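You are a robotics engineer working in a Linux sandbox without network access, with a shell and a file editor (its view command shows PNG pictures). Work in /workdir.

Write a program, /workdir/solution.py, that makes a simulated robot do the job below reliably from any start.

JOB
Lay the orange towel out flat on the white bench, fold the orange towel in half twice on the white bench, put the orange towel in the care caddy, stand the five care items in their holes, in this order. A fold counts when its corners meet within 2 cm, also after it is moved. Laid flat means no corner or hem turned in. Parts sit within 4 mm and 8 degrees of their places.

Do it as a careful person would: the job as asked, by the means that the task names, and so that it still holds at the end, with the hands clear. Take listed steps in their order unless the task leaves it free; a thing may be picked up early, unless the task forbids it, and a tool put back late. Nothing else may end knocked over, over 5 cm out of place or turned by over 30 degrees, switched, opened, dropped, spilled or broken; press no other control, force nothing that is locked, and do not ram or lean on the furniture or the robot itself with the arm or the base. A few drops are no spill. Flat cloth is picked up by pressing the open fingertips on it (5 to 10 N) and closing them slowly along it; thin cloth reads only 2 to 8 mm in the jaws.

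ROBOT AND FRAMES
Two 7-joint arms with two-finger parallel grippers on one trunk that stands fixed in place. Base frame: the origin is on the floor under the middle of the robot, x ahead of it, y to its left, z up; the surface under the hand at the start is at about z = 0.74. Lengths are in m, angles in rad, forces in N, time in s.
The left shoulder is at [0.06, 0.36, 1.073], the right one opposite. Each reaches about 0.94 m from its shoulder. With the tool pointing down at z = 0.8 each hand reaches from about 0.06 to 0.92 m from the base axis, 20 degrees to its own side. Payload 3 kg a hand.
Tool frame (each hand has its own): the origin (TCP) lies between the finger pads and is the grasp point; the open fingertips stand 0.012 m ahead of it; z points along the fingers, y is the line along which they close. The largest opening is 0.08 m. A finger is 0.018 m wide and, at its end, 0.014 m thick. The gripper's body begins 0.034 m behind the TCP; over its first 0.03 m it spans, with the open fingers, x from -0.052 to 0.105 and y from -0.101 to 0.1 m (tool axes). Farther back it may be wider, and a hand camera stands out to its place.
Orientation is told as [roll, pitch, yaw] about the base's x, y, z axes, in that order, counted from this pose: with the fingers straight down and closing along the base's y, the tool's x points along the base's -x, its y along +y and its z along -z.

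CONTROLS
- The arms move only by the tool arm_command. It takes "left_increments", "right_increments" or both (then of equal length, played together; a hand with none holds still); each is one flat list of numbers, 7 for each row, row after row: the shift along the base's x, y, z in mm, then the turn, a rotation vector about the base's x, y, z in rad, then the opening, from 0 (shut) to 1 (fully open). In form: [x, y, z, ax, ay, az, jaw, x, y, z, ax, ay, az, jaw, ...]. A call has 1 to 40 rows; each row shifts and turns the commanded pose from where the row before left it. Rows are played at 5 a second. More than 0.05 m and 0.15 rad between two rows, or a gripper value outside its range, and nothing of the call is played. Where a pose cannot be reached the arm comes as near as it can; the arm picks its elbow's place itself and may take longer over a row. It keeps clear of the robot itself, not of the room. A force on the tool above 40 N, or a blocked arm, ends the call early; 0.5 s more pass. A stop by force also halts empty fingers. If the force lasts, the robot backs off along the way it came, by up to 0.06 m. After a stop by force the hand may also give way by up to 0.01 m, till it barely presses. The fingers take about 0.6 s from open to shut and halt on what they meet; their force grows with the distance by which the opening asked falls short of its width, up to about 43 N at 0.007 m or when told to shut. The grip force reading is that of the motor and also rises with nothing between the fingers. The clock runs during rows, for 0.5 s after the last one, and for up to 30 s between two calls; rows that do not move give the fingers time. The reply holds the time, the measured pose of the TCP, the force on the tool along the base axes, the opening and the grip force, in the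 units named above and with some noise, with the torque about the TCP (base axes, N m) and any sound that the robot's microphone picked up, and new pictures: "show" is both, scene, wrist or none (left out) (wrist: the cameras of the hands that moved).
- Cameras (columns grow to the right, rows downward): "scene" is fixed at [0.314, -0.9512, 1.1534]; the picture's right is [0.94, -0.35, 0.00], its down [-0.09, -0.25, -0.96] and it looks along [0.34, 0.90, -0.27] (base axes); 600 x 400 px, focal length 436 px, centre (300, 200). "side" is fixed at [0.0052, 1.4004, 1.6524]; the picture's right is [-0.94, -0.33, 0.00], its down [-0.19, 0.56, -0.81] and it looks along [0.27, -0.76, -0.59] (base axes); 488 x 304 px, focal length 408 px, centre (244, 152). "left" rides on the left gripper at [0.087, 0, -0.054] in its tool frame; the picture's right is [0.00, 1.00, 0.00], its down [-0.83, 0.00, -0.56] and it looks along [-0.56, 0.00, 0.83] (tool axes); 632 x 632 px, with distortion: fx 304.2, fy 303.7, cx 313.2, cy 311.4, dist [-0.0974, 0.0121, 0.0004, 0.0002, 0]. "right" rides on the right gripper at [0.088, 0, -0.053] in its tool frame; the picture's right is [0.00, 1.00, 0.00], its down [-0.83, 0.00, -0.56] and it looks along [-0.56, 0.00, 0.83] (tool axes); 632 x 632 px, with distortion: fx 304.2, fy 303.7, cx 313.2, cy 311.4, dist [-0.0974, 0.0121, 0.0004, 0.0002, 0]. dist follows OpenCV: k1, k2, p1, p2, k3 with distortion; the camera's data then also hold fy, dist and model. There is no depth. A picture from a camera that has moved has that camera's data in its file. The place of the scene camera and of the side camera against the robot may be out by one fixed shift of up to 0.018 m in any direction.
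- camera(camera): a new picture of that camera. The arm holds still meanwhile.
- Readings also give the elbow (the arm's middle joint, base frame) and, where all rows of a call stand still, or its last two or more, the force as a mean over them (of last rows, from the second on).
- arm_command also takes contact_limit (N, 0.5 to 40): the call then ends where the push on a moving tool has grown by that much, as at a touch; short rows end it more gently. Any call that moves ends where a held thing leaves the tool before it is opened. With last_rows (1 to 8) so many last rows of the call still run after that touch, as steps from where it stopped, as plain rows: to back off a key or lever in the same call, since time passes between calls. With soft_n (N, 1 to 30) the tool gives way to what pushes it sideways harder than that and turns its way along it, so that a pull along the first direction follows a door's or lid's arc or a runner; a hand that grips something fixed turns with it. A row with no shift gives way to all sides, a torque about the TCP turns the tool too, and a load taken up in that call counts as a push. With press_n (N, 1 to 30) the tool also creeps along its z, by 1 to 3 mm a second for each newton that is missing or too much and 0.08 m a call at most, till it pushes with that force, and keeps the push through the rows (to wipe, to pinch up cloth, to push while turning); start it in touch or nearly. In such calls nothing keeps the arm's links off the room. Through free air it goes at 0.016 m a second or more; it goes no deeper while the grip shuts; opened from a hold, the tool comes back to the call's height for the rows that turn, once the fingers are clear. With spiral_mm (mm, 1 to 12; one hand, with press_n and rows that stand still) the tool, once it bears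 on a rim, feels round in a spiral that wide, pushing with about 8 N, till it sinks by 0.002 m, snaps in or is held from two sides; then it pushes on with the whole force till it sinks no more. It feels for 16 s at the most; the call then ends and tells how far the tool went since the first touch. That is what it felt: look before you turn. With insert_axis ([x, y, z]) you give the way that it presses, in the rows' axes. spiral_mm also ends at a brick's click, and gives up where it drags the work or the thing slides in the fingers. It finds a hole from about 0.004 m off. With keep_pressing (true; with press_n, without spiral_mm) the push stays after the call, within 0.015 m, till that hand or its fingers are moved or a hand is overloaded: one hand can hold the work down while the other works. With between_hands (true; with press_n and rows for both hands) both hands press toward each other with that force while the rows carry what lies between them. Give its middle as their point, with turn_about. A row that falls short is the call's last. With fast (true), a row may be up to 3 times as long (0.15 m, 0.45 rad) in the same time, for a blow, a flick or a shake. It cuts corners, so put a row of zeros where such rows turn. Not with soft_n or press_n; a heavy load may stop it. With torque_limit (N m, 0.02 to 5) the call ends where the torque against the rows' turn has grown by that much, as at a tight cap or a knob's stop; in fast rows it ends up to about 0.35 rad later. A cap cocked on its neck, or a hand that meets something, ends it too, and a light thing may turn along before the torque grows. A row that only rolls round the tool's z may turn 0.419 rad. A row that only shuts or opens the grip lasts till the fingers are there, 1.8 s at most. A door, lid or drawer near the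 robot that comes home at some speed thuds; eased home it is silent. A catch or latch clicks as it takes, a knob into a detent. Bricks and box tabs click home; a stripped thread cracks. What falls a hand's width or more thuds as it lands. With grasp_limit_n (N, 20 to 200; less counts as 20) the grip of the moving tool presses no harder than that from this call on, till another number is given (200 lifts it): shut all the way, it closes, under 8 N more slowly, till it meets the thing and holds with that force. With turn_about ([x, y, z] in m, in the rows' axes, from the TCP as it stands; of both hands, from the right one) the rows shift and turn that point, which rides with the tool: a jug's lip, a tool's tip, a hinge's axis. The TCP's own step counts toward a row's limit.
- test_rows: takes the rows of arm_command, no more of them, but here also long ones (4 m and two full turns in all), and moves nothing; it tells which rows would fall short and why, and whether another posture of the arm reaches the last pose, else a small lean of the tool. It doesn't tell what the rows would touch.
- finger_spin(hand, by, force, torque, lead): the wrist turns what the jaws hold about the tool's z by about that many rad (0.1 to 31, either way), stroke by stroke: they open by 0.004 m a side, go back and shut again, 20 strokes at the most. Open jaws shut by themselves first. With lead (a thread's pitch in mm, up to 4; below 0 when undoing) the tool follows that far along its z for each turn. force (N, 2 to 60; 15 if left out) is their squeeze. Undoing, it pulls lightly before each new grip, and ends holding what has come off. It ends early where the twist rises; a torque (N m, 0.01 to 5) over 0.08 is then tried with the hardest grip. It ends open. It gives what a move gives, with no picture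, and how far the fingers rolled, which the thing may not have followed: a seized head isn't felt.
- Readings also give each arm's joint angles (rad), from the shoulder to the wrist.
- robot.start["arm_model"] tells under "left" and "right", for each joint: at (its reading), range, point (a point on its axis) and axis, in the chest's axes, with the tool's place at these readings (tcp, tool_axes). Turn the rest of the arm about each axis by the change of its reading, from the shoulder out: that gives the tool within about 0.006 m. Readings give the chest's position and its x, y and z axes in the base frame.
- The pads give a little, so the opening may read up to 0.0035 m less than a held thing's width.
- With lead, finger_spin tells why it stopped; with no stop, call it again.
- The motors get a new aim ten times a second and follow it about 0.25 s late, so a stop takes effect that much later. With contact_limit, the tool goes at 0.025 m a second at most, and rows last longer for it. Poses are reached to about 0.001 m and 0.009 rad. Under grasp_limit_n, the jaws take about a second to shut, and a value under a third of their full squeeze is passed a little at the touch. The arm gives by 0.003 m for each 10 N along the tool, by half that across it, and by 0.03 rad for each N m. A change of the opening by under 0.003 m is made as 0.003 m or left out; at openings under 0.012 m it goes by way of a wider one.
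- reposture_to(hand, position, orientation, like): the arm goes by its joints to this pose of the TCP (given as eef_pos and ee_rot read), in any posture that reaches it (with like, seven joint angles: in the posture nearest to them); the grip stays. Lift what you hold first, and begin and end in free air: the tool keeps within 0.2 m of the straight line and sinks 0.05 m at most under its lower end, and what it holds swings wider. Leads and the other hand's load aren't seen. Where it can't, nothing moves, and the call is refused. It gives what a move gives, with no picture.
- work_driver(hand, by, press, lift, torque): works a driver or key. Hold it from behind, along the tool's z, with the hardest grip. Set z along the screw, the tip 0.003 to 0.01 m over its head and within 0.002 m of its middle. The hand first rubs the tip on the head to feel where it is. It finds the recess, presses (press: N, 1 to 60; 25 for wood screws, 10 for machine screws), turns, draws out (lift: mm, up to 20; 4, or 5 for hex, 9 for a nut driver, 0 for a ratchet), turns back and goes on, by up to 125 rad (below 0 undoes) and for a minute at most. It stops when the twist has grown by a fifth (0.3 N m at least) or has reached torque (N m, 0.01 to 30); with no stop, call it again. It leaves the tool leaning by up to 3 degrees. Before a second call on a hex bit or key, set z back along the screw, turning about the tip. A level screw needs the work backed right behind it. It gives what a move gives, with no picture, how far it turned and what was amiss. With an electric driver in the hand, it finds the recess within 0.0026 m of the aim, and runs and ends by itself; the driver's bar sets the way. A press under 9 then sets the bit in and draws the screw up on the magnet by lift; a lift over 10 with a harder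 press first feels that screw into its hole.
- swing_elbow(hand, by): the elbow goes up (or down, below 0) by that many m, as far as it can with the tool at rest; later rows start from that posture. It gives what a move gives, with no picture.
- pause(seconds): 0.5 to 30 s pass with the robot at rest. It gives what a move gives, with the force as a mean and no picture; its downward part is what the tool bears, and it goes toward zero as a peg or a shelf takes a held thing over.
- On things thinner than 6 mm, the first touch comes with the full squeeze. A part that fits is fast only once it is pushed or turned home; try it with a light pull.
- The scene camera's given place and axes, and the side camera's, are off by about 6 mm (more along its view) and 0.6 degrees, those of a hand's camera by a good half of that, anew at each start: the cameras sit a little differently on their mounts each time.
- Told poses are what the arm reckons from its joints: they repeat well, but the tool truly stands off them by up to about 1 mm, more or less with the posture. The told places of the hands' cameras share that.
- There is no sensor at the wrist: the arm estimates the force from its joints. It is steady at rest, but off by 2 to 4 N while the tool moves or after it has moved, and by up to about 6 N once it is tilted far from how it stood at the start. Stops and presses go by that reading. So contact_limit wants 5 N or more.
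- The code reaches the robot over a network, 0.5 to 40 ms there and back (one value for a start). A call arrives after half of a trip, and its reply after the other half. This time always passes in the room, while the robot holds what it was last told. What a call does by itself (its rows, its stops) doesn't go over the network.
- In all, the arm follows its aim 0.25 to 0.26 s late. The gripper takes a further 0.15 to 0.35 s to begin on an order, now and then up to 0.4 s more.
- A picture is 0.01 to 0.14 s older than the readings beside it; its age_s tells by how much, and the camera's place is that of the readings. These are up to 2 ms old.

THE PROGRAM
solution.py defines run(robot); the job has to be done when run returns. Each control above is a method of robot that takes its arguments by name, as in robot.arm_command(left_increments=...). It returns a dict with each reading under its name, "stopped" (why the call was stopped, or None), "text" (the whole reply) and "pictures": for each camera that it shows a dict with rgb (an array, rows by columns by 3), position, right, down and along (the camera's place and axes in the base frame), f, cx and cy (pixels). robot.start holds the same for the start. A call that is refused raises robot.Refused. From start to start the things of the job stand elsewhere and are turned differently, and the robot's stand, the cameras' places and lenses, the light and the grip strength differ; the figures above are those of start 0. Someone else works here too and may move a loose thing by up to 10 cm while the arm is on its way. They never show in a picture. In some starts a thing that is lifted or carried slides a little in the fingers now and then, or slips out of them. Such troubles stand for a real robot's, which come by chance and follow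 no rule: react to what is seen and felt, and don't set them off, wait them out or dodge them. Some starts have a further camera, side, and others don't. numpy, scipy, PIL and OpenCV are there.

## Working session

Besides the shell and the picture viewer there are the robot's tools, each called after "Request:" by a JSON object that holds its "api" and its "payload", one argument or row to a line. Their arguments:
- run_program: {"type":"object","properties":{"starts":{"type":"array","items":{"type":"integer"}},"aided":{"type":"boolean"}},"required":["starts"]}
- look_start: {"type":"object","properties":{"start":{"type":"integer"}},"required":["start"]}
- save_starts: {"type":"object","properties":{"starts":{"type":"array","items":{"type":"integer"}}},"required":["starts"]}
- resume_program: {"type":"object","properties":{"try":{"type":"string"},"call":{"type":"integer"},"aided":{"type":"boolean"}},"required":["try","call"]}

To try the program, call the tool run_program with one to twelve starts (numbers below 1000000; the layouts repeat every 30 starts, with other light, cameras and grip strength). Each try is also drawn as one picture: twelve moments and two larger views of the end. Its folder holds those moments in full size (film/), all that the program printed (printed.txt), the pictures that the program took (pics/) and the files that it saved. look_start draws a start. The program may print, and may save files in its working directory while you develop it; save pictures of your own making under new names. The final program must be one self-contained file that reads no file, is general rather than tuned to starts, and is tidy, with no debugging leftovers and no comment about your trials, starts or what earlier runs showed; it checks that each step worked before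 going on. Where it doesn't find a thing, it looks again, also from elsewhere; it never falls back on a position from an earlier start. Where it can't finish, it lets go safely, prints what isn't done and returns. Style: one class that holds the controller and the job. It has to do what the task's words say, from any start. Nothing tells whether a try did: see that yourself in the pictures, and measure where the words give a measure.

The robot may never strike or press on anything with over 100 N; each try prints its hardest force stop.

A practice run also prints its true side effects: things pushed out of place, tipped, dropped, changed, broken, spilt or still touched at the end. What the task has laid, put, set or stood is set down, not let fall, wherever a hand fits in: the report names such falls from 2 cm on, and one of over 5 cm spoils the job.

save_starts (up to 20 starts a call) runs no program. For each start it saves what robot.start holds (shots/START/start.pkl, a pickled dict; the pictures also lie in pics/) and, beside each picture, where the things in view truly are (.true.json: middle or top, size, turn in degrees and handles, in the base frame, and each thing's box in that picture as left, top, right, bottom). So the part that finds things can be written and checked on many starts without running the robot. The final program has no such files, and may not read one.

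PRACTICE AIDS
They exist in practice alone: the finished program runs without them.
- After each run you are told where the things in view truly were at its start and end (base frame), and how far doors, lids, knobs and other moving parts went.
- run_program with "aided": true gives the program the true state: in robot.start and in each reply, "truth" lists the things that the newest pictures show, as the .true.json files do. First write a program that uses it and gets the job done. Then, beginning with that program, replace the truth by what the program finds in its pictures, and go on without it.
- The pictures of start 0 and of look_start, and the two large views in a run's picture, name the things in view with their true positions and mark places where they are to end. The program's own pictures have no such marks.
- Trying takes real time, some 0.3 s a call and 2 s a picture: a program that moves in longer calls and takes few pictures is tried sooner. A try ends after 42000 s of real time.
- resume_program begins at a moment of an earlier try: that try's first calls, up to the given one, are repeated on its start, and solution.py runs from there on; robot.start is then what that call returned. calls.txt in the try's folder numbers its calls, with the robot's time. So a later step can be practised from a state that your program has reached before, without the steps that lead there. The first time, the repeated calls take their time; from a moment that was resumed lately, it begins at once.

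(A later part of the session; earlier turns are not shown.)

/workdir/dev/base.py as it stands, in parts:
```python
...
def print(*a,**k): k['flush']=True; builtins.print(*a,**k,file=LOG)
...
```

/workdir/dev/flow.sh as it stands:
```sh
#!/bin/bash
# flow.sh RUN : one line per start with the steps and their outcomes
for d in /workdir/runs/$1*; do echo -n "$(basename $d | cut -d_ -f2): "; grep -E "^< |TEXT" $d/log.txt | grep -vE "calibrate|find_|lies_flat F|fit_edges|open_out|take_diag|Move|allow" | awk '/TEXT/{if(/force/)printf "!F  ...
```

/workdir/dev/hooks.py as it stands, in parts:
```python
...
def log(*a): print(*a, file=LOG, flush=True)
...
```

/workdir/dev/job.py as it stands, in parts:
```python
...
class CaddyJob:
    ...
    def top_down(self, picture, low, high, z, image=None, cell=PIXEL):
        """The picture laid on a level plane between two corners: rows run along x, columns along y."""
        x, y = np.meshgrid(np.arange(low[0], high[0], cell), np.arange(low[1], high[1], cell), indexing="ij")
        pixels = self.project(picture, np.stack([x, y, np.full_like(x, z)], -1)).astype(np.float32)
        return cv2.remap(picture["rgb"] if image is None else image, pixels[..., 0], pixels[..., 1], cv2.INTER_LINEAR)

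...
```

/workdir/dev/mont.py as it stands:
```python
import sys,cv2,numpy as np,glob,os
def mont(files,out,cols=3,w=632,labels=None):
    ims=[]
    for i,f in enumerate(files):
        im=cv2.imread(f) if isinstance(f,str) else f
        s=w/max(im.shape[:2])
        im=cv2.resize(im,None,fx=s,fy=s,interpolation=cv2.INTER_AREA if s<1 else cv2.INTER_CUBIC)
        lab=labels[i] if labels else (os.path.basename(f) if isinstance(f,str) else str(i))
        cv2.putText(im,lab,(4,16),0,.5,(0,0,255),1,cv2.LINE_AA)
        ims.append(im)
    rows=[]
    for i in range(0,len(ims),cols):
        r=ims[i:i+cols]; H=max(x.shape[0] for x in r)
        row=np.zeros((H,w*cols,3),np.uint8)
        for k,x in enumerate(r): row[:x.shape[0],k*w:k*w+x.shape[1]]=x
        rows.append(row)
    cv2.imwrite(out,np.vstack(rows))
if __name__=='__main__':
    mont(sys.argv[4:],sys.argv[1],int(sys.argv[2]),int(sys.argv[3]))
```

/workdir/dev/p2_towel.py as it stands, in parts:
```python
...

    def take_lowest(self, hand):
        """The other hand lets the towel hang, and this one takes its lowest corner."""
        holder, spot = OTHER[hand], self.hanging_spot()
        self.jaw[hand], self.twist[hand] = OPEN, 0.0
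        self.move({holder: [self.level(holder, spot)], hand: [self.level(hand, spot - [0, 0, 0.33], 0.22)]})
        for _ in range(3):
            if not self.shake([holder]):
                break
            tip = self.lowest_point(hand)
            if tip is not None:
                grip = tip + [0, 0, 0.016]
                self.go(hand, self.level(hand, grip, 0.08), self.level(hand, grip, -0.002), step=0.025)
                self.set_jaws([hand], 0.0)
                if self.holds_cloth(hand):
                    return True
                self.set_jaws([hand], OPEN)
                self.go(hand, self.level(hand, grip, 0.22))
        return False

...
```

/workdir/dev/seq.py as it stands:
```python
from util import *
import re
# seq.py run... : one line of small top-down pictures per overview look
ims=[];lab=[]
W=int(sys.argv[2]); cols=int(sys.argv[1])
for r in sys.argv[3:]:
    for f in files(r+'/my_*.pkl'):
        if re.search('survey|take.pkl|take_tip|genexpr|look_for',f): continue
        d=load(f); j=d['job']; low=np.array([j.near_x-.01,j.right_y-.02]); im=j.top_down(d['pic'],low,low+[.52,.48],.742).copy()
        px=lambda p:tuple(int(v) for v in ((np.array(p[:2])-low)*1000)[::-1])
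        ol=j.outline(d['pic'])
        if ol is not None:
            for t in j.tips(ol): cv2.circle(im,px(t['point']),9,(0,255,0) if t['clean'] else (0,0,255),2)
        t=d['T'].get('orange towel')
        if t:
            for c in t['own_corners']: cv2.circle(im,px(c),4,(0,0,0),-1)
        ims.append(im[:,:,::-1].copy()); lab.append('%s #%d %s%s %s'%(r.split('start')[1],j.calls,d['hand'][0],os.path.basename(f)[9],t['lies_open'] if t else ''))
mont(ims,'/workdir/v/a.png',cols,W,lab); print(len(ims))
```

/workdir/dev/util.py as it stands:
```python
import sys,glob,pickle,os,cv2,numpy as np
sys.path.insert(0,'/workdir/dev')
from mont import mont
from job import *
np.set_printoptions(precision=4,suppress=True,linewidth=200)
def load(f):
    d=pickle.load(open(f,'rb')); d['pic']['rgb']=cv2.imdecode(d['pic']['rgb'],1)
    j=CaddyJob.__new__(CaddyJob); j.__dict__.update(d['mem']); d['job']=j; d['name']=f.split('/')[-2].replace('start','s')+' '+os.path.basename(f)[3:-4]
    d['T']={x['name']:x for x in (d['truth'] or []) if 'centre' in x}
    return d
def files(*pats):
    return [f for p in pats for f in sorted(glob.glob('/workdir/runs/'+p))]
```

Request:
{"api": "run_program", "payload": {
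  "starts": [2,3,7,13,18,20,22,25],
  "aided": true
}}

```text
start 2: the program ran to its end; ended at 587 s after 253 calls; force stops 1, the hardest at 62 N; side effects: orange towel is still touched; picture: runs/040_start2/film.png
truly, at the start (base frame, m): orange towel middle [0.547, -0.396, 0.761], its own corners [[0.556, -0.505, 0.747], [0.524, -0.436, 0.741], [0.602, -0.331, 0.771], [0.499, -0.419, 0.741]], 24% lying open; white bench top [0.69, -0.021, 0.74], turned 90.0 degrees; care caddy top [0.465, -0.046, 0.744], turned 90.0 degrees; green solution bottle middle [0.542, 0.149, 0.794], turned -90.0 degrees; mini whitener bottle middle [0.356, 0.149, 0.788], turned -90.0 degrees; round dauber brush middle [0.602, 0.149, 0.79], turned -90.0 degrees; suede eraser middle [0.491, 0.152, 0.779], turned -153.0 degrees; cedar block middle [0.416, 0.149, 0.775], turned -90.0 degrees; stock board middle [0.48, 0.149, 0.744], turned -90.0 degrees; care caddy middle [0.495, -0.046, 0.758], turned -90.0 degrees; folded grey shorts middle [0.486, 0.379, 0.764], turned -89.0 degrees; folded black shorts middle [0.478, 0.376, 0.748], turned -91.0 degrees; blue work shorts middle [0.912, 0.333, 0.768], its own corners (two of the hem, then the upper outer ends) [[0.957, 0.286, 0.741], [0.944, 0.395, 0.741], [0.962, 0.384, 0.764], [1.0, 0.332, 0.743]], the middle of its top edge [0.919, 0.423, 0.776], 24% lying open
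truly, at the end (base frame, m): orange towel middle [0.384, -0.416, 0.746], its own corners [[0.295, -0.648, 0.725], [0.508, -0.478, 0.744], [0.318, -0.184, 0.769], [0.514, -0.333, 0.741]], 53% lying open; white bench top [0.69, -0.021, 0.74], turned 90.0 degrees; care caddy top [0.465, -0.046, 0.744], turned 90.0 degrees; green solution bottle middle [0.542, 0.149, 0.794], turned -90.0 degrees; mini whitener bottle middle [0.356, 0.149, 0.788], turned -90.0 degrees; round dauber brush middle [0.602, 0.149, 0.79], turned -90.0 degrees; suede eraser middle [0.491, 0.152, 0.779], turned -153.0 degrees; cedar block middle [0.416, 0.149, 0.775], turned -90.0 degrees; care caddy middle [0.495, -0.046, 0.758], turned -90.0 degrees; stock board middle [0.48, 0.149, 0.744], turned -90.0 degrees
<run_path>.Unfinished: time

start 3: the program ran to its end; ended at 568 s after 225 calls; force stops 1, the hardest at 72 N; side effects: orange towel is still touched; picture: runs/040_start3/film.png
truly, at the start (base frame, m): orange towel middle [0.416, -0.301, 0.764], its own corners [[0.49, -0.395, 0.753], [0.424, -0.368, 0.742], [0.441, -0.169, 0.741], [0.397, -0.345, 0.741]], 18% lying open; white bench top [0.64, 0.029, 0.74], turned 90.0 degrees; care caddy top [0.415, 0.004, 0.744], turned 90.0 degrees; green solution bottle middle [0.492, 0.199, 0.794], turned -90.0 degrees; mini whitener bottle middle [0.306, 0.199, 0.788], turned -90.0 degrees; round dauber brush middle [0.552, 0.199, 0.79], turned -90.0 degrees; suede eraser middle [0.441, 0.197, 0.779], turned 171.0 degrees; cedar block middle [0.366, 0.199, 0.775], turned -90.0 degrees; stock board middle [0.43, 0.199, 0.744], turned -90.0 degrees; care caddy middle [0.445, 0.004, 0.758], turned -90.0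 degrees; folded grey shorts middle [0.436, 0.429, 0.764], turned -89.0 degrees
truly, at the end (base frame, m): orange towel middle [0.412, -0.372, 0.744], its own corners [[0.342, -0.606, 0.715], [0.572, -0.455, 0.741], [0.359, -0.146, 0.741], [0.536, -0.292, 0.741]], 59% lying open; white bench top [0.64, 0.029, 0.74], turned 90.0 degrees; care caddy top [0.415, 0.004, 0.744], turned 90.0 degrees; green solution bottle middle [0.492, 0.199, 0.794], turned -90.0 degrees; mini whitener bottle middle [0.306, 0.199, 0.788], turned -90.0 degrees; round dauber brush middle [0.552, 0.199, 0.79], turned -90.0 degrees; suede eraser middle [0.441, 0.197, 0.779], turned 171.0 degrees; cedar block middle [0.366, 0.199, 0.775], turned -90.0 degrees; care caddy middle [0.445, 0.004, 0.758], turned -90.0 degrees; stock board middle [0.43, 0.199, 0.744], turned -90.0 degrees
<run_path>.Unfinished: time

start 7: the program ran to its end; ended at 577 s after 240 calls; force stops 0; side effects: orange towel is still touched; picture: runs/040_start7/film.png
truly, at the start (base frame, m): orange towel middle [0.521, -0.251, 0.764], its own corners [[0.569, -0.359, 0.744], [0.511, -0.312, 0.741], [0.572, -0.198, 0.745], [0.501, -0.292, 0.741]], 19% lying open; white bench top [0.64, 0.079, 0.74], turned 90.0 degrees; care caddy top [0.415, 0.054, 0.744], turned 90.0 degrees; green solution bottle middle [0.492, 0.249, 0.794], turned -90.0 degrees; mini whitener bottle middle [0.306, 0.249, 0.788], turned -90.0 degrees; round dauber brush middle [0.552, 0.249, 0.79], turned -90.0 degrees; suede eraser middle [0.416, 0.247, 0.779], turned 123.0 degrees; cedar block middle [0.366, 0.249, 0.775], turned -90.0 degrees; stock board middle [0.43, 0.249, 0.744], turned -90.0 degrees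; care caddy middle [0.445, 0.054, 0.758], turned -90.0 degrees; folded grey shorts middle [0.436, 0.479, 0.764], turned -89.0 degrees; folded black shorts middle [0.428, 0.476, 0.748], turned -91.0 degrees
truly, at the end (base frame, m): orange towel middle [0.437, -0.315, 0.744], its own corners [[0.37, -0.085, 0.783], [0.562, -0.236, 0.743], [0.373, -0.535, 0.696], [0.586, -0.389, 0.745]], 55% lying open; white bench top [0.64, 0.079, 0.74], turned 90.0 degrees; care caddy top [0.415, 0.054, 0.744], turned 90.0 degrees; green solution bottle middle [0.492, 0.249, 0.794], turned -90.0 degrees; mini whitener bottle middle [0.306, 0.249, 0.788], turned -90.0 degrees; round dauber brush middle [0.552, 0.249, 0.79], turned -90.0 degrees; suede eraser middle [0.416, 0.247, 0.779], turned 123.0 degrees; cedar block middle [0.366, 0.249, 0.775], turned -90.0 degrees; care caddy middle [0.445, 0.054, 0.758], turned -90.0 degrees; stock board middle [0.43, 0.249, 0.744], turned -90.0 degrees
<run_path>.Unfinished: time

start 13: the program ran to its end; ended at 597 s after 243 calls; force stops 0; side effects: orange towel is still touched; picture: runs/040_start13/film.png
truly, at the start (base frame, m): orange towel middle [0.525, -0.383, 0.76], its own corners [[0.595, -0.49, 0.743], [0.531, -0.451, 0.741], [0.456, -0.201, 0.741], [0.512, -0.395, 0.741]], 28% lying open; white bench top [0.64, -0.021, 0.74], turned 90.0 degrees; care caddy top [0.415, -0.046, 0.744], turned 90.0 degrees; green solution bottle middle [0.492, 0.149, 0.794], turned -90.0 degrees; mini whitener bottle middle [0.285, 0.151, 0.788], turned 26.0 degrees; round dauber brush middle [0.552, 0.149, 0.79], turned -90.0 degrees; suede eraser middle [0.428, 0.149, 0.779], turned -90.0 degrees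; cedar block middle [0.366, 0.149, 0.775], turned -90.0 degrees; stock board middle [0.43, 0.149, 0.744], turned -90.0 degrees; care caddy middle [0.445, -0.046, 0.758], turned -90.0 degrees; folded grey shorts middle [0.436, 0.379, 0.764], turned -89.0 degrees; blue work shorts middle [0.862, 0.333, 0.768], its own corners (two of the hem, then the upper outer ends) [[0.907, 0.286, 0.741], [0.894, 0.394, 0.741], [0.912, 0.384, 0.764], [0.95, 0.332, 0.743]], the middle of its top edge [0.869, 0.423, 0.776], 24% lying open; folded black shorts middle [0.428, 0.376, 0.748], turned -91.0 degrees
truly, at the end (base frame, m): orange towel middle [0.369, -0.409, 0.748], its own corners [[0.536, -0.318, 0.753], [0.33, -0.18, 0.777], [0.474, -0.503, 0.741], [0.315, -0.625, 0.722]], 57% lying open; white bench top [0.64, -0.021, 0.74], turned 90.0 degrees; green solution bottle middle [0.492, 0.149, 0.794], turned -90.0 degrees; mini whitener bottle middle [0.285, 0.151, 0.788], turned 26.0 degrees; round dauber brush middle [0.552, 0.149, 0.79], turned -90.0 degrees; suede eraser middle [0.428, 0.149, 0.779], turned -90.0 degrees; cedar block middle [0.366, 0.149, 0.775], turned -90.0 degrees; care caddy middle [0.445, -0.046, 0.758], turned -90.0 degrees; stock board middle [0.43, 0.149, 0.744], turned -90.0 degrees
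<run_path>.Unfinished: time

start 18: the program ran to its end; ended at 532 s after 214 calls; force stops 0; side effects: none; picture: runs/040_start18/film.png
truly, at the start (base frame, m): orange towel middle [0.589, -0.186, 0.759], its own corners [[0.625, -0.29, 0.741], [0.578, -0.236, 0.741], [0.672, -0.149, 0.755], [0.528, -0.164, 0.741]], 23% lying open; white bench top [0.69, 0.179, 0.74], turned 90.0 degrees; care caddy top [0.465, 0.154, 0.744], turned 90.0 degrees; green solution bottle middle [0.542, 0.349, 0.794], turned -90.0 degrees; mini whitener bottle middle [0.356, 0.349, 0.788], turned -90.0 degrees; round dauber brush middle [0.602, 0.349, 0.79], turned -90.0 degrees; suede eraser middle [0.478, 0.349, 0.779], turned -90.0 degrees; cedar block middle [0.416, 0.349, 0.775], turned -90.0 degrees; stock board middle [0.48, 0.349, 0.744], turned -90.0 degrees; care caddy middle [0.495, 0.154, 0.758], turned -90.0 degrees; folded grey shorts middle [0.486, 0.579, 0.764], turned -89.0 degrees; folded black shorts middle [0.478, 0.576, 0.748], turned -91.0 degrees
truly, at the end (base frame, m): orange towel middle [0.558, -0.181, 0.741], its own corners [[0.409, -0.376, 0.749], [0.698, -0.38, 0.742], [0.703, 0.016, 0.741], [0.419, 0.013, 0.753]], 100% lying open; white bench top [0.69, 0.179, 0.74], turned 90.0 degrees; care caddy top [0.465, 0.154, 0.744], turned 90.0 degrees; green solution bottle middle [0.542, 0.349, 0.794], turned -90.0 degrees; mini whitener bottle middle [0.356, 0.349, 0.788], turned -90.0 degrees; round dauber brush middle [0.602, 0.349, 0.79], turned -90.0 degrees; suede eraser middle [0.478, 0.349, 0.779], turned -90.0 degrees; cedar block middle [0.416, 0.349, 0.775], turned -90.0 degrees; stock board middle [0.48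, 0.349, 0.744], turned -90.0 degrees; care caddy middle [0.495, 0.154, 0.758], turned -90.0 degrees; folded grey shorts middle [0.486, 0.579, 0.764], turned -89.0 degrees
<run_path>.Unfinished: time

start 20: the program ran to its end; ended at 606 s after 249 calls; force stops 1, the hardest at 65 N; side effects: orange towel is still touched; picture: runs/040_start20/film.png
truly, at the start (base frame, m): orange towel middle [0.641, -0.362, 0.764], its own corners [[0.681, -0.466, 0.746], [0.619, -0.394, 0.741], [0.705, -0.286, 0.763], [0.61, -0.406, 0.741]], 19% lying open; white bench top [0.74, 0.029, 0.74], turned 90.0 degrees; care caddy top [0.515, 0.004, 0.744], turned 90.0 degrees; green solution bottle middle [0.592, 0.199, 0.794], turned -90.0 degrees; mini whitener bottle middle [0.406, 0.199, 0.788], turned -90.0 degrees; round dauber brush middle [0.652, 0.199, 0.79], turned -90.0 degrees; suede eraser middle [0.528, 0.199, 0.779], turned -90.0 degrees; cedar block middle [0.466, 0.199, 0.775], turned -90.0 degrees; stock board middle [0.53, 0.199, 0.744], turned -90.0 degrees; care caddy middle [0.545, 0.004, 0.758], turned -90.0 degrees; folded grey shorts middle [0.536, 0.429, 0.764], turned -89.0 degrees; folded black shorts middle [0.528, 0.426, 0.748], turned -91.0 degrees
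truly, at the end (base frame, m): orange towel middle [0.426, -0.369, 0.748], its own corners [[0.552, -0.273, 0.741], [0.354, -0.144, 0.766], [0.567, -0.461, 0.747], [0.358, -0.584, 0.735]], 53% lying open; white bench top [0.74, 0.029, 0.74], turned 90.0 degrees; care caddy top [0.515, 0.004, 0.744], turned 90.0 degrees; green solution bottle middle [0.592, 0.199, 0.794], turned -90.0 degrees; mini whitener bottle middle [0.406, 0.199, 0.788], turned -90.0 degrees; round dauber brush middle [0.652, 0.199, 0.79], turned -90.0 degrees; suede eraser middle [0.528, 0.199, 0.779], turned -90.0 degrees; cedar block middle [0.466, 0.199, 0.775], turned -90.0 degrees; care caddy middle [0.545, 0.004, 0.758], turned -90.0 degrees; stock board middle [0.53, 0.199, 0.744], turned -90.0 degrees
<run_path>.Unfinished: time

start 22: the program ran to its end; ended at 561 s after 232 calls; force stops 1, the hardest at 54 N; side effects: none; picture: runs/040_start22/film.png
truly, at the start (base frame, m): orange towel middle [0.566, -0.249, 0.761], its own corners [[0.637, -0.334, 0.748], [0.563, -0.308, 0.741], [0.583, -0.108, 0.741], [0.554, -0.282, 0.741]], 19% lying open; white bench top [0.69, 0.129, 0.74], turned 90.0 degrees; care caddy top [0.465, 0.104, 0.744], turned 90.0 degrees; green solution bottle middle [0.542, 0.299, 0.794], turned -90.0 degrees; mini whitener bottle middle [0.356, 0.299, 0.788], turned -90.0 degrees; round dauber brush middle [0.602, 0.299, 0.79], turned -90.0 degrees; suede eraser middle [0.478, 0.299, 0.779], turned -90.0 degrees; cedar block middle [0.416, 0.299, 0.775], turned -90.0 degrees; stock board middle [0.48, 0.299, 0.744], turned -90.0 degrees; care caddy middle [0.495, 0.104, 0.758], turned -90.0 degrees; folded grey shorts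 middle [0.486, 0.529, 0.764], turned -89.0 degrees; folded black shorts middle [0.478, 0.526, 0.748], turned -91.0 degrees
truly, at the end (base frame, m): orange towel middle [0.544, -0.235, 0.741], its own corners [[0.4, -0.038, 0.746], [0.677, -0.055, 0.741], [0.691, -0.426, 0.751], [0.401, -0.435, 0.741]], 100% lying open; white bench top [0.69, 0.129, 0.74], turned 90.0 degrees; care caddy top [0.465, 0.104, 0.744], turned 90.0 degrees; green solution bottle middle [0.542, 0.299, 0.794], turned -90.0 degrees; mini whitener bottle middle [0.356, 0.299, 0.788], turned -90.0 degrees; round dauber brush middle [0.602, 0.299, 0.79], turned -90.0 degrees; suede eraser middle [0.478, 0.299, 0.779], turned -90.0 degrees; cedar block middle [0.416, 0.299, 0.775], turned -90.0 degrees; stock board middle [0.48, 0.299, 0.744], turned -90.0 degrees; folded grey shorts middle [0.486, 0.529, 0.764], turned -89.0 degrees; care caddy middle [0.495, 0.104, 0.758], turned -90.0 degrees; folded black shorts middle [0.478, 0.526, 0.748], turned -91.0 degrees
<run_path>.Unfinished: time

start 25: the program ran to its end; ended at 587 s after 253 calls; force stops 1, the hardest at 41 N; side effects: orange towel is still touched; picture: runs/040_start25/film.png
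truly, at the start (base frame, m): orange towel middle [0.447, -0.17, 0.76], its own corners [[0.515, -0.263, 0.762], [0.46, -0.236, 0.742], [0.502, -0.021, 0.746], [0.396, -0.209, 0.741]], 20% lying open; white bench top [0.64, 0.179, 0.74], turned 90.0 degrees; care caddy top [0.415, 0.154, 0.744], turned 90.0 degrees; green solution bottle middle [0.492, 0.349, 0.794], turned -90.0 degrees; mini whitener bottle middle [0.296, 0.355, 0.788], turned 101.0 degrees; round dauber brush middle [0.552, 0.349, 0.79], turned -90.0 degrees; suede eraser middle [0.428, 0.349, 0.779], turned -90.0 degrees; cedar block middle [0.366, 0.349, 0.775], turned -90.0 degrees; stock board middle [0.43, 0.349, 0.744], turned -90.0 degrees; care caddy middle [0.445, 0.154, 0.758], turned -90.0 degrees; folded grey shorts middle [0.436, 0.579, 0.764], turned -89.0 degrees; folded black shorts middle [0.428, 0.576, 0.748], turned -91.0 degrees; blue work shorts middle [0.863, 0.533, 0.768], its own corners (two of the hem, then the upper outer ends) [[0.907, 0.486, 0.741], [0.894, 0.594, 0.741], [0.912, 0.584, 0.764], [0.95, 0.531, 0.743]], the middle of its top edge [0.869, 0.623, 0.776], 24% lying open
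truly, at the end (base frame, m): orange towel middle [0.449, -0.224, 0.746], its own corners [[0.386, -0.45, 0.722], [0.612, -0.294, 0.748], [0.385, 0.011, 0.763], [0.477, -0.207, 0.749]], 47% lying open; white bench top [0.64, 0.179, 0.74], turned 90.0 degrees; care caddy top [0.415, 0.154, 0.744], turned 90.0 degrees; green solution bottle middle [0.492, 0.349, 0.794], turned -90.0 degrees; mini whitener bottle middle [0.296, 0.355, 0.788], turned 101.0 degrees; round dauber brush middle [0.552, 0.349, 0.79], turned -90.0 degrees; suede eraser middle [0.428, 0.349, 0.779], turned -90.0 degrees; cedar block middle [0.366, 0.349, 0.775], turned -90.0 degrees; care caddy middle [0.445, 0.154, 0.758], turned -90.0 degrees; stock board middle [0.43, 0.349, 0.744], turned -90.0 degrees
<run_path>.Unfinished: time
```

```bash
cd /workdir/dev; ./flow.sh 040 | sed 's/lowest_point#[0-9]* //g; s/take_lowest/low/g'; python3 seq.py 13 140 040_start2 040_start3 040_start7 040_start13 040_start18 040_start20 040_start22 040_start25
```

```text
start13: best- take#21 low#30 low#49 spread#53 next+ take#63 spread#68 best+ !L take#97 spread#102 best+ take#116 spread#121 best+ !L take#149 spread#154 lies_flatlies_flat best+ take#168 spread#173 best+ !L take#201 spread#206 best- take#218 low#227 low#237 spread#241 
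start18: best- take#20 low#29 low-#59 best- !L take#72 low#81 low#91 spread#95 next+ take#105 spread#110 best+ take#131 spread#136 lies_flatlies_flat best+ take#149 spread#154 lies_flatlies_flat best+ !L take#167 spread#172 lies_flatlies_flat best+ take#187 spread#192 best+ take#205 spread#210 
start2: best- take#21 low#30 low#58 spread#62 next+ take#72 !['lefthandout spread#77 next- best- take#96 low#114 low#124 spread#128 next+ take#138 spread#143 next- best- take#161 low#170 low#189 spread#193 next+ take#203 !['lefthandout !['lefthandout spread-#205 best- !F take#219 low#228 low#247 spread#251 
start20: best- !L take#21 low#30 low#40 spread#44 next+ take#54 spread#59 next+ take#70 spread#75 best- !F take#88 low#97 low#107 spread#111 next+ take#121 spread#126 best+ take#140 spread#145 best- take#157 low#166 low#194 spread#198 next+ !L take#208 !['lefthandout !['lefthandout spread-#210 best- !L take#224 low#233 low#243 spread#247 
start22: best- take#21 low#30 low#40 spread#44 next+ take#54 spread#59 best+ take#74 spread#79 best+ !L take#107 spread#112 best+ !L take#126 spread#131 best+ !L take#145 spread#150 lies_flatlies_flat best+ take#163 spread#168 best+ !L take#181 spread#186 lies_flatlies_flat best+ take#199 spread#204 best+ !F take#224 spread#229 
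start25: best- take#21 low#30 low#40 spread#44 next+ take#54 spread#59 best- !F take#72 low#81 low#91 spread#95 next+ take#105 spread#110 best- take#121 low#130 low#140 spread#144 next+ take#154 !['lefthandout !['lefthandout !['lefthandout spread-#159 best- take#172 low#183 low-#213 best- take#226 low#237 low#247 spread#251 
start3: best- take#21 low#30 low#40 spread#44 next+ !L take#54 spread#59 next+ take#70 spread#75 best+ take#90 spread#95 best+ take#109 spread#114 best+ take#127 spread#132 best+ !L take#146 spread#151 best+ take#165 spread#170 best- !F take#182 low#209 low#219 spread#223 
start7: best- take#28 low#37 low#47 spread#51 next+ take#61 spread#66 next+ take#77 spread#82 best- take#94 low#121 low#131 spread#135 next+ take#146 spread#151 next+ !L take#162 spread#167 best- take#179 low#188 low#198 !['lefthandout !['lefthandout !['lefthandout spread-#202 !['lefthandout !['lefthandout best- take#215 low#224 low#234 spread#238 
213
```

View /workdir/v/a.png

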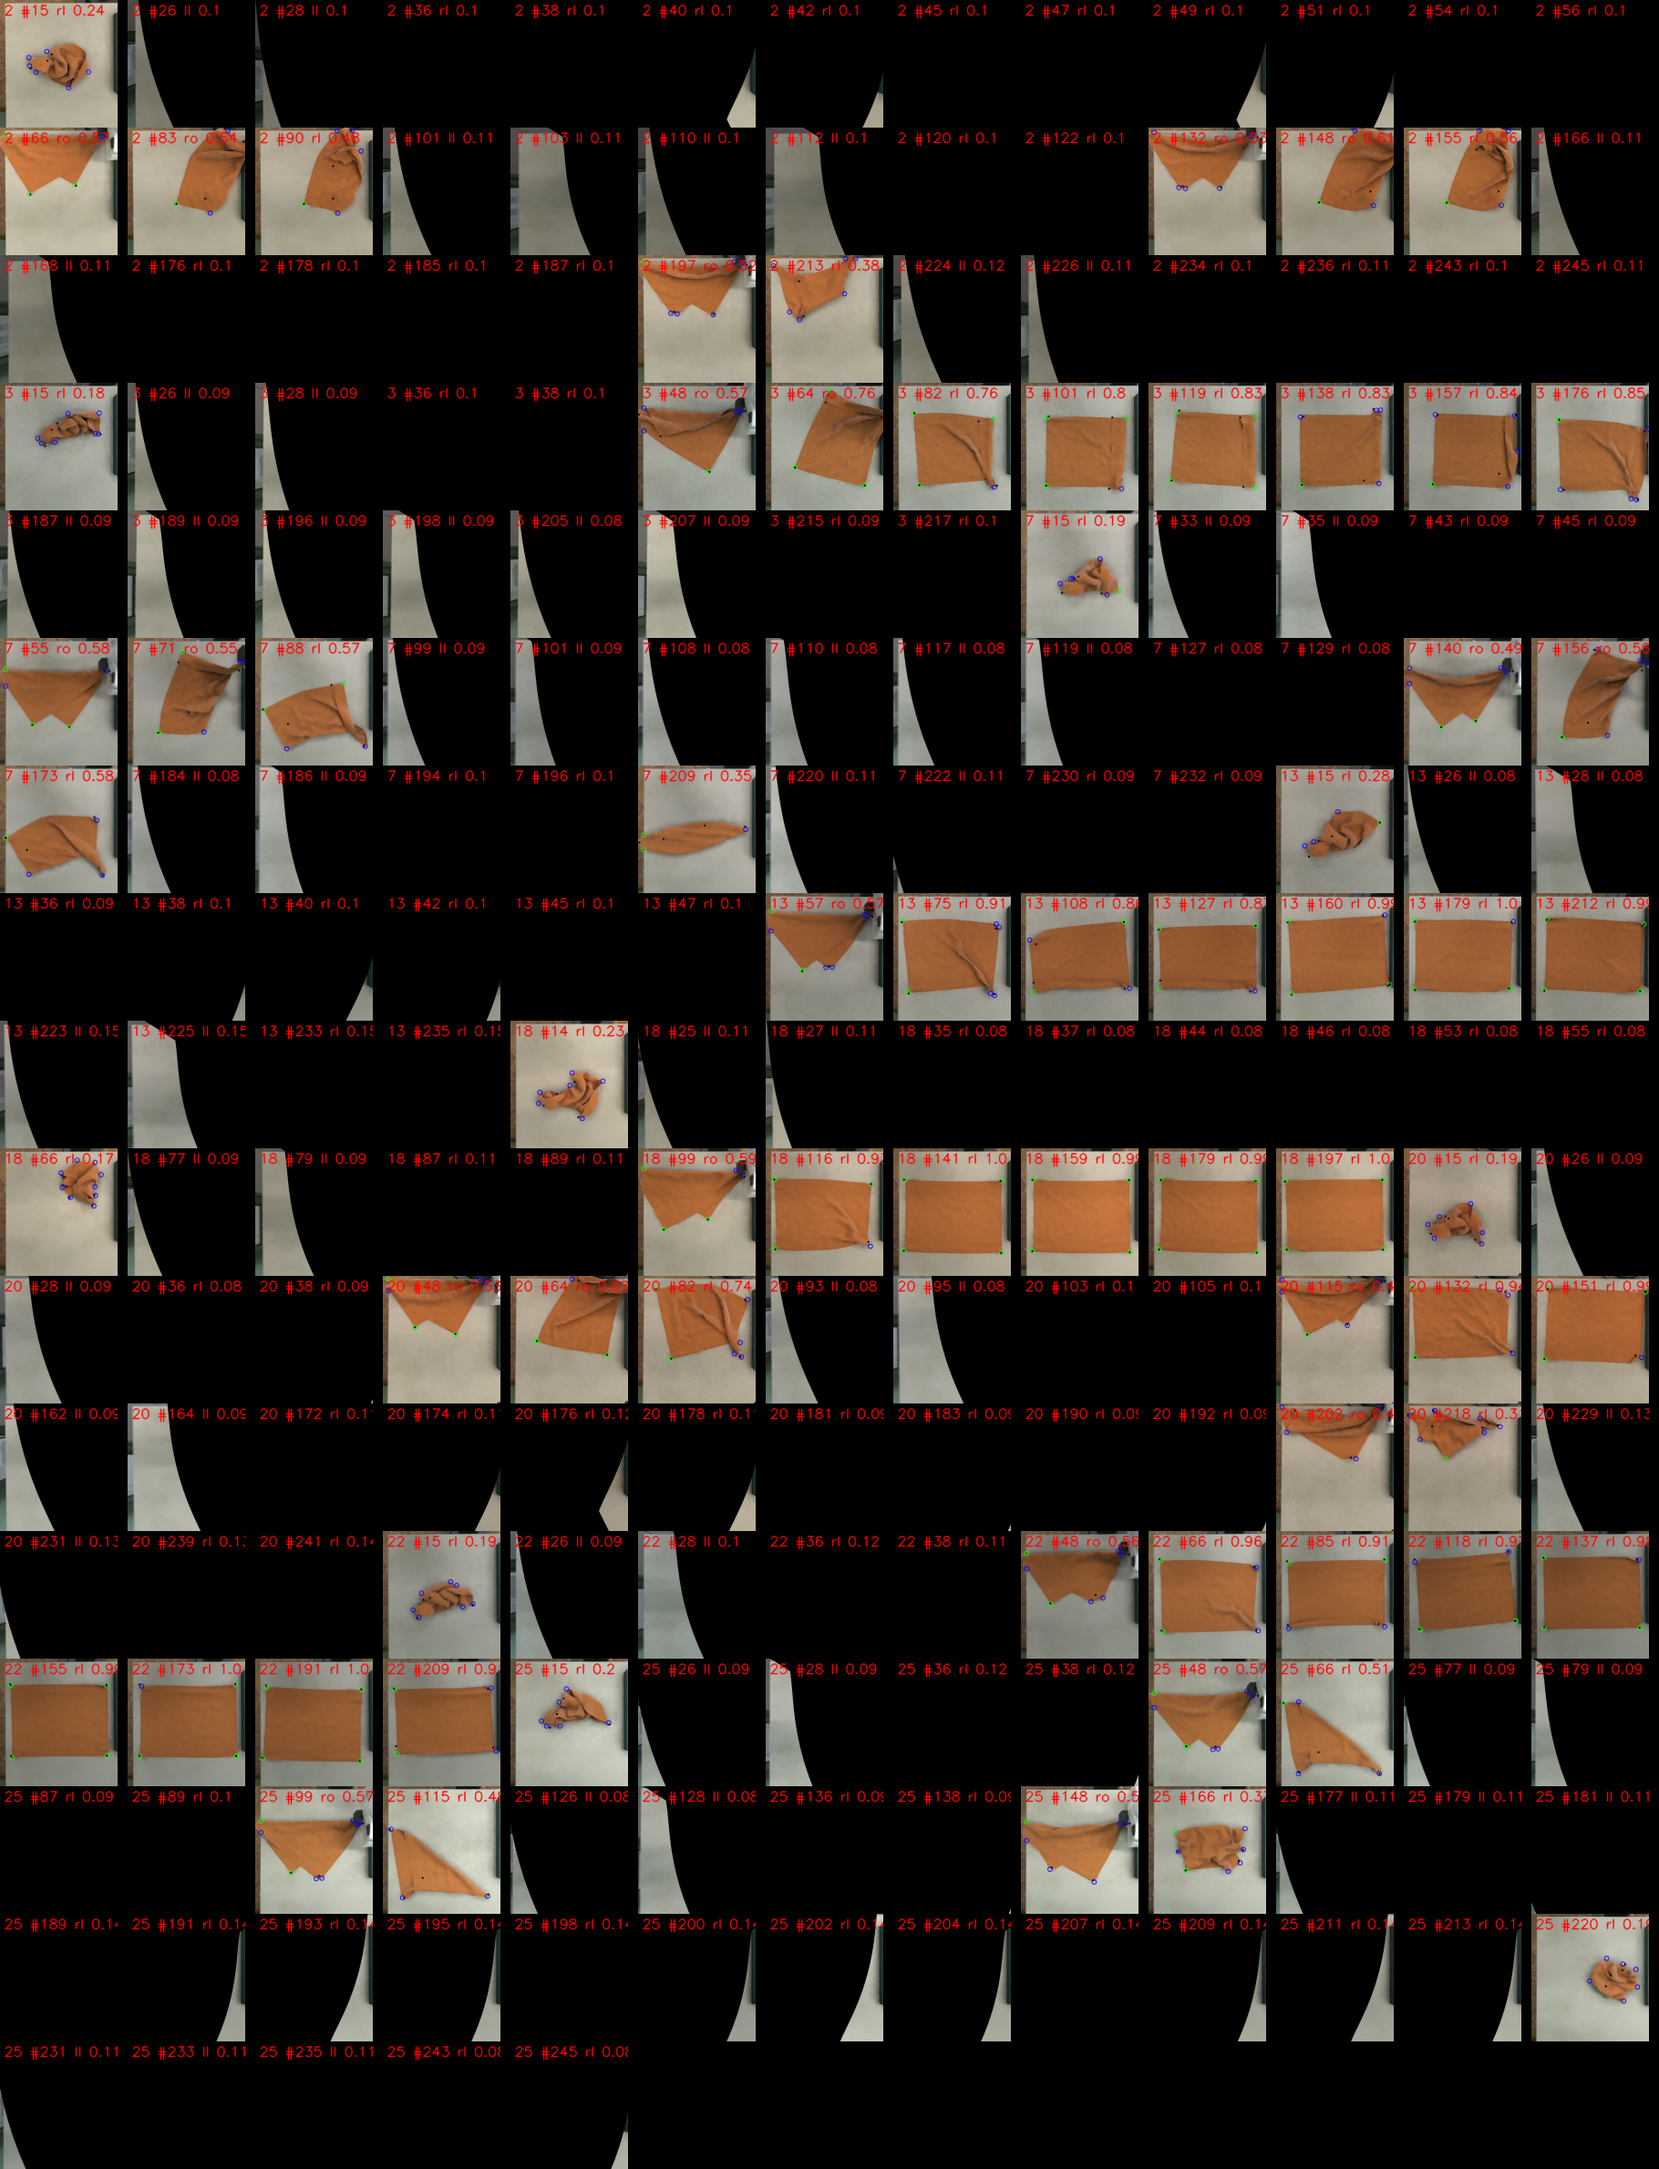

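```bash
cd /workdir/dev; sed -i "s/survey|take.pkl/survey|lowest|take.pkl/" seq.py; cat > t13.py <<'EOF'
from util import *
ims=[];lab=[]
for f in files(*sys.argv[1:]):
    d=load(f); j=d['job']; 
    if d['poses']['left'][2]>0.8: continue
    A=d['poses']['left'][:2]; low=A+[-0.04,-0.42]; im=j.top_down(d['pic'],low,low+[.3,.42],.745)
    g=np.log(im[...,0].astype(np.float32)+4); e=np.clip(128+(cv2.GaussianBlur(g,(0,0),1)-cv2.GaussianBlur(g,(0,0),6))*900,0,255).astype(np.uint8)
    ims.append(cv2.cvtColor(e,cv2.COLOR_GRAY2BGR)); lab.append(d['name'][4:12])
mont(ims,'/workdir/v/a.png',5,380,lab)
EOF
python3 t13.py '040*/my_*open_out.pkl' '039*/my_*open_out.pkl'
cat > rel.py <<'EOF'
import re,sys,glob,numpy as np
rows=[]
for f in sorted(glob.glob('/workdir/runs/%s*/log.txt'%sys.argv[1])):
    cur=None; prev=0
    for l in open(f):
        if l.startswith('RELEASE'): cur=l.strip()[8:]
        m=re.search(r'PIC.*lay_flat \((.*), ([\d.]+)\)',l)
        if m:
            c=np.array(eval(m.group(1))); o=float(m.group(2))
            if cur and prev>0.8:
                way=1 if 'way+1' in cur else -1
                k=np.argsort(way*c[:,0]); free=c[k[:2]]; held=c[k[2:]]; free=free[np.argsort(-free[:,1])]; held=held[np.argsort(-held[:,1])]
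                rows.append('%s open %.2f side %s z %s hem %.0f free %.0f %s'%(cur,o,(1000*np.linalg.norm(held-free,axis=1)-288).round(),(1000*held[:,2]-741).round(),1000*np.linalg.norm(held[0]-held[1])-392,1000*np.linalg.norm(free[0]-free[1])-392,f.split('_')[1][5:-8]))
            cur=None; prev=o
print('\n'.join(sorted(rows)))
EOF
python3 rel.py 040; grep -h -B2 -E "TEXT.*force" ../runs/040_*/log.txt | sed 's/Q \[.*//' | cut -c1-230
```

```text
v0 way+1 bite32/40 w 3.2 2.5 open 0.99 side [-23.  -3.] z [19.  8.] hem -20 free 3 20
v0 way+1 bite32/40 w 3.4 2.5 open 0.85 side [-6. -0.] z [13.  1.] hem -88 free -38 3
v0 way-1 bite22/40 w 1.8 1.8 open 0.99 side [ 4. -4.] z [ 9. 11.] hem -7 free 5 18
v0 way-1 bite22/40 w 2.4 1.8 open 0.99 side [-1.  7.] z [1. 7.] hem -2 free 3 13
v1 way+1 bite22/40 w 1.8 2.4 open 0.86 side [ -15. -130.] z [22.  5.] hem -20 free -25 13
v1 way+1 bite32/40 w 10.9 2.0 open 0.84 side [-40.  -5.] z [0. 9.] hem -118 free -73 3
v1 way+1 bite32/40 w 2.6 2.6 open 1.00 side [ -3. -10.] z [0. 1.] hem -1 free 4 18
v1 way-1 bite21/30 w 2.0 2.0 open 1.00 side [5. 5.] z [1. 0.] hem -4 free 5 22
v1 way-1 bite22/40 w 1.8 1.8 open 0.99 side [7. 3.] z [3. 0.] hem 1 free 4 18
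v2 way+1 bite21/30 w 2.4 1.8 open 0.99 side [-23.   1.] z [15.  1.] hem -2 free -1 13
v2 way+1 bite22/40 w 2.0 2.0 open 0.99 side [0. 4.] z [ 1. 11.] hem -4 free -1 22
v2 way-1 bite21/30 w 1.6 1.8 open 1.00 side [5. 3.] z [12.  0.] hem 0 free 4 18
v2 way-1 bite22/40 w 2.4 2.0 open 0.91 side [-47. -53.] z [12.  5.] hem -9 free 3 22
v2 way-1 bite32/40 w 2.0 2.4 open 1.00 side [6. 1.] z [5. 8.] hem -3 free 2 22
v2 way-1 bite32/40 w 2.5 2.2 open 0.83 side [  6. -11.] z [ 0. 10.] hem -105 free -139 3
v3 way+1 bite22/40 w 1.7 2.4 open 0.91 side [-22. -27.] z [27. 19.] hem -24 free 4 22
v3 way+1 bite32/40 w 1.8 10.8 open 0.87 side [-20. -81.] z [23.  3.] hem -22 free 4 13
v3 way+1 bite32/40 w 2.4 2.4 open 1.00 side [-19.  -9.] z [0. 1.] hem -9 free 3 13
v3 way-1 bite21/30 w 2.0 2.4 open 0.97 side [-4. -4.] z [5. 0.] hem -9 free 0 22
v3 way-1 bite32/40 w 2.4 2.0 open 0.98 side [-9. -7.] z [19. 11.] hem -12 free -4 22
      #216 t=491.1 r[ 0.336 -0.574  0.763 -0.001 -0.002  0.991] F[1.0, 0.7, -0.7] w0.0399 g0  
      #217 t=494.9 r[ 0.336 -0.574  0.752  0.     0.     0.993] F[-1.3, -1.2, -0.7] w0.0092 g1 {'press_n': 8} 
      TEXT ['stopped in row 10 (right hand): the force on the tool passed its limit at 62 N (the readings are from after the stop); the commanded pose is now the measured one']
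--
      #85 t=202.6 r[ 0.401 -0.49   0.763 -0.005 -0.003  0.164] F[1.5, 0.8, -1.0] w0.0400 g0  
      #86 t=204.3 r[ 0.401 -0.49   0.754 -0.006  0.002  0.166] F[0.1, 1.3, -0.5] w0.0400 g0 {'press_n': 8} 
      TEXT ['stopped in row 6 (right hand): the force on the tool passed its limit at 65 N (the readings are from after the stop); the commanded pose is now the measured one']
--
      #214 t=518.2 l[ 0.401 -0.05   0.763  0.002  0.001 -1.806] F[0.2, 1.9, 3.0] w0.0405 g0 r[ 0.405 -0.413  0.762 -0.007 -0.003  1.644] F[0.8, 0.1, 1.4] w0.0394 g0  
      #215 t=523.8 l[ 0.4   -0.051  0.755  0.005  0.003 -1.806] F[-1.6, 0.8, 2.1] w0.0075 g0 r[ 0.405 -0.413  0.754  0.003 -0.004  1.644] F[-0.9, 0.0, 6.0] w0.0082 g0 {'press_n': 8} 
      TEXT ['stopped in row 10 (right hand): the force on the tool passed its limit at 54 N (the readings are from after the stop); the commanded pose is now the measured one']
--
      #70 t=150.4 r[ 0.428 -0.379  0.753  0.005  0.001  0.143] F[-2.4, -3.5, 16.4] w0.0070 g0 {'press_n': 8} 
      #71 t=152.0 r[ 0.428 -0.379  0.754  0.004  0.001  0.141] F[-1.2, -0.3, 3.9] w0.0025 g24  
      TEXT ['stopped in row 2 (right hand): the force on the tool passed its limit at 41 N (the readings are from after the stop); the commanded pose is now the measured one']
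--
      #179 t=460.5 r[ 0.399 -0.452  0.764  0.003  0.005  0.018] F[-0.3, 1.5, -2.2] w0.0398 g0  
      #180 t=462.1 r[ 0.399 -0.452  0.754  0.002  0.01   0.019] F[-1.4, 1.1, -0.4] w0.0398 g0 {'press_n': 8} 
      TEXT ['stopped in row 6 (right hand): the force on the tool passed its limit at 72 N (the readings are from after the stop); the commanded pose is now the measured one']
```

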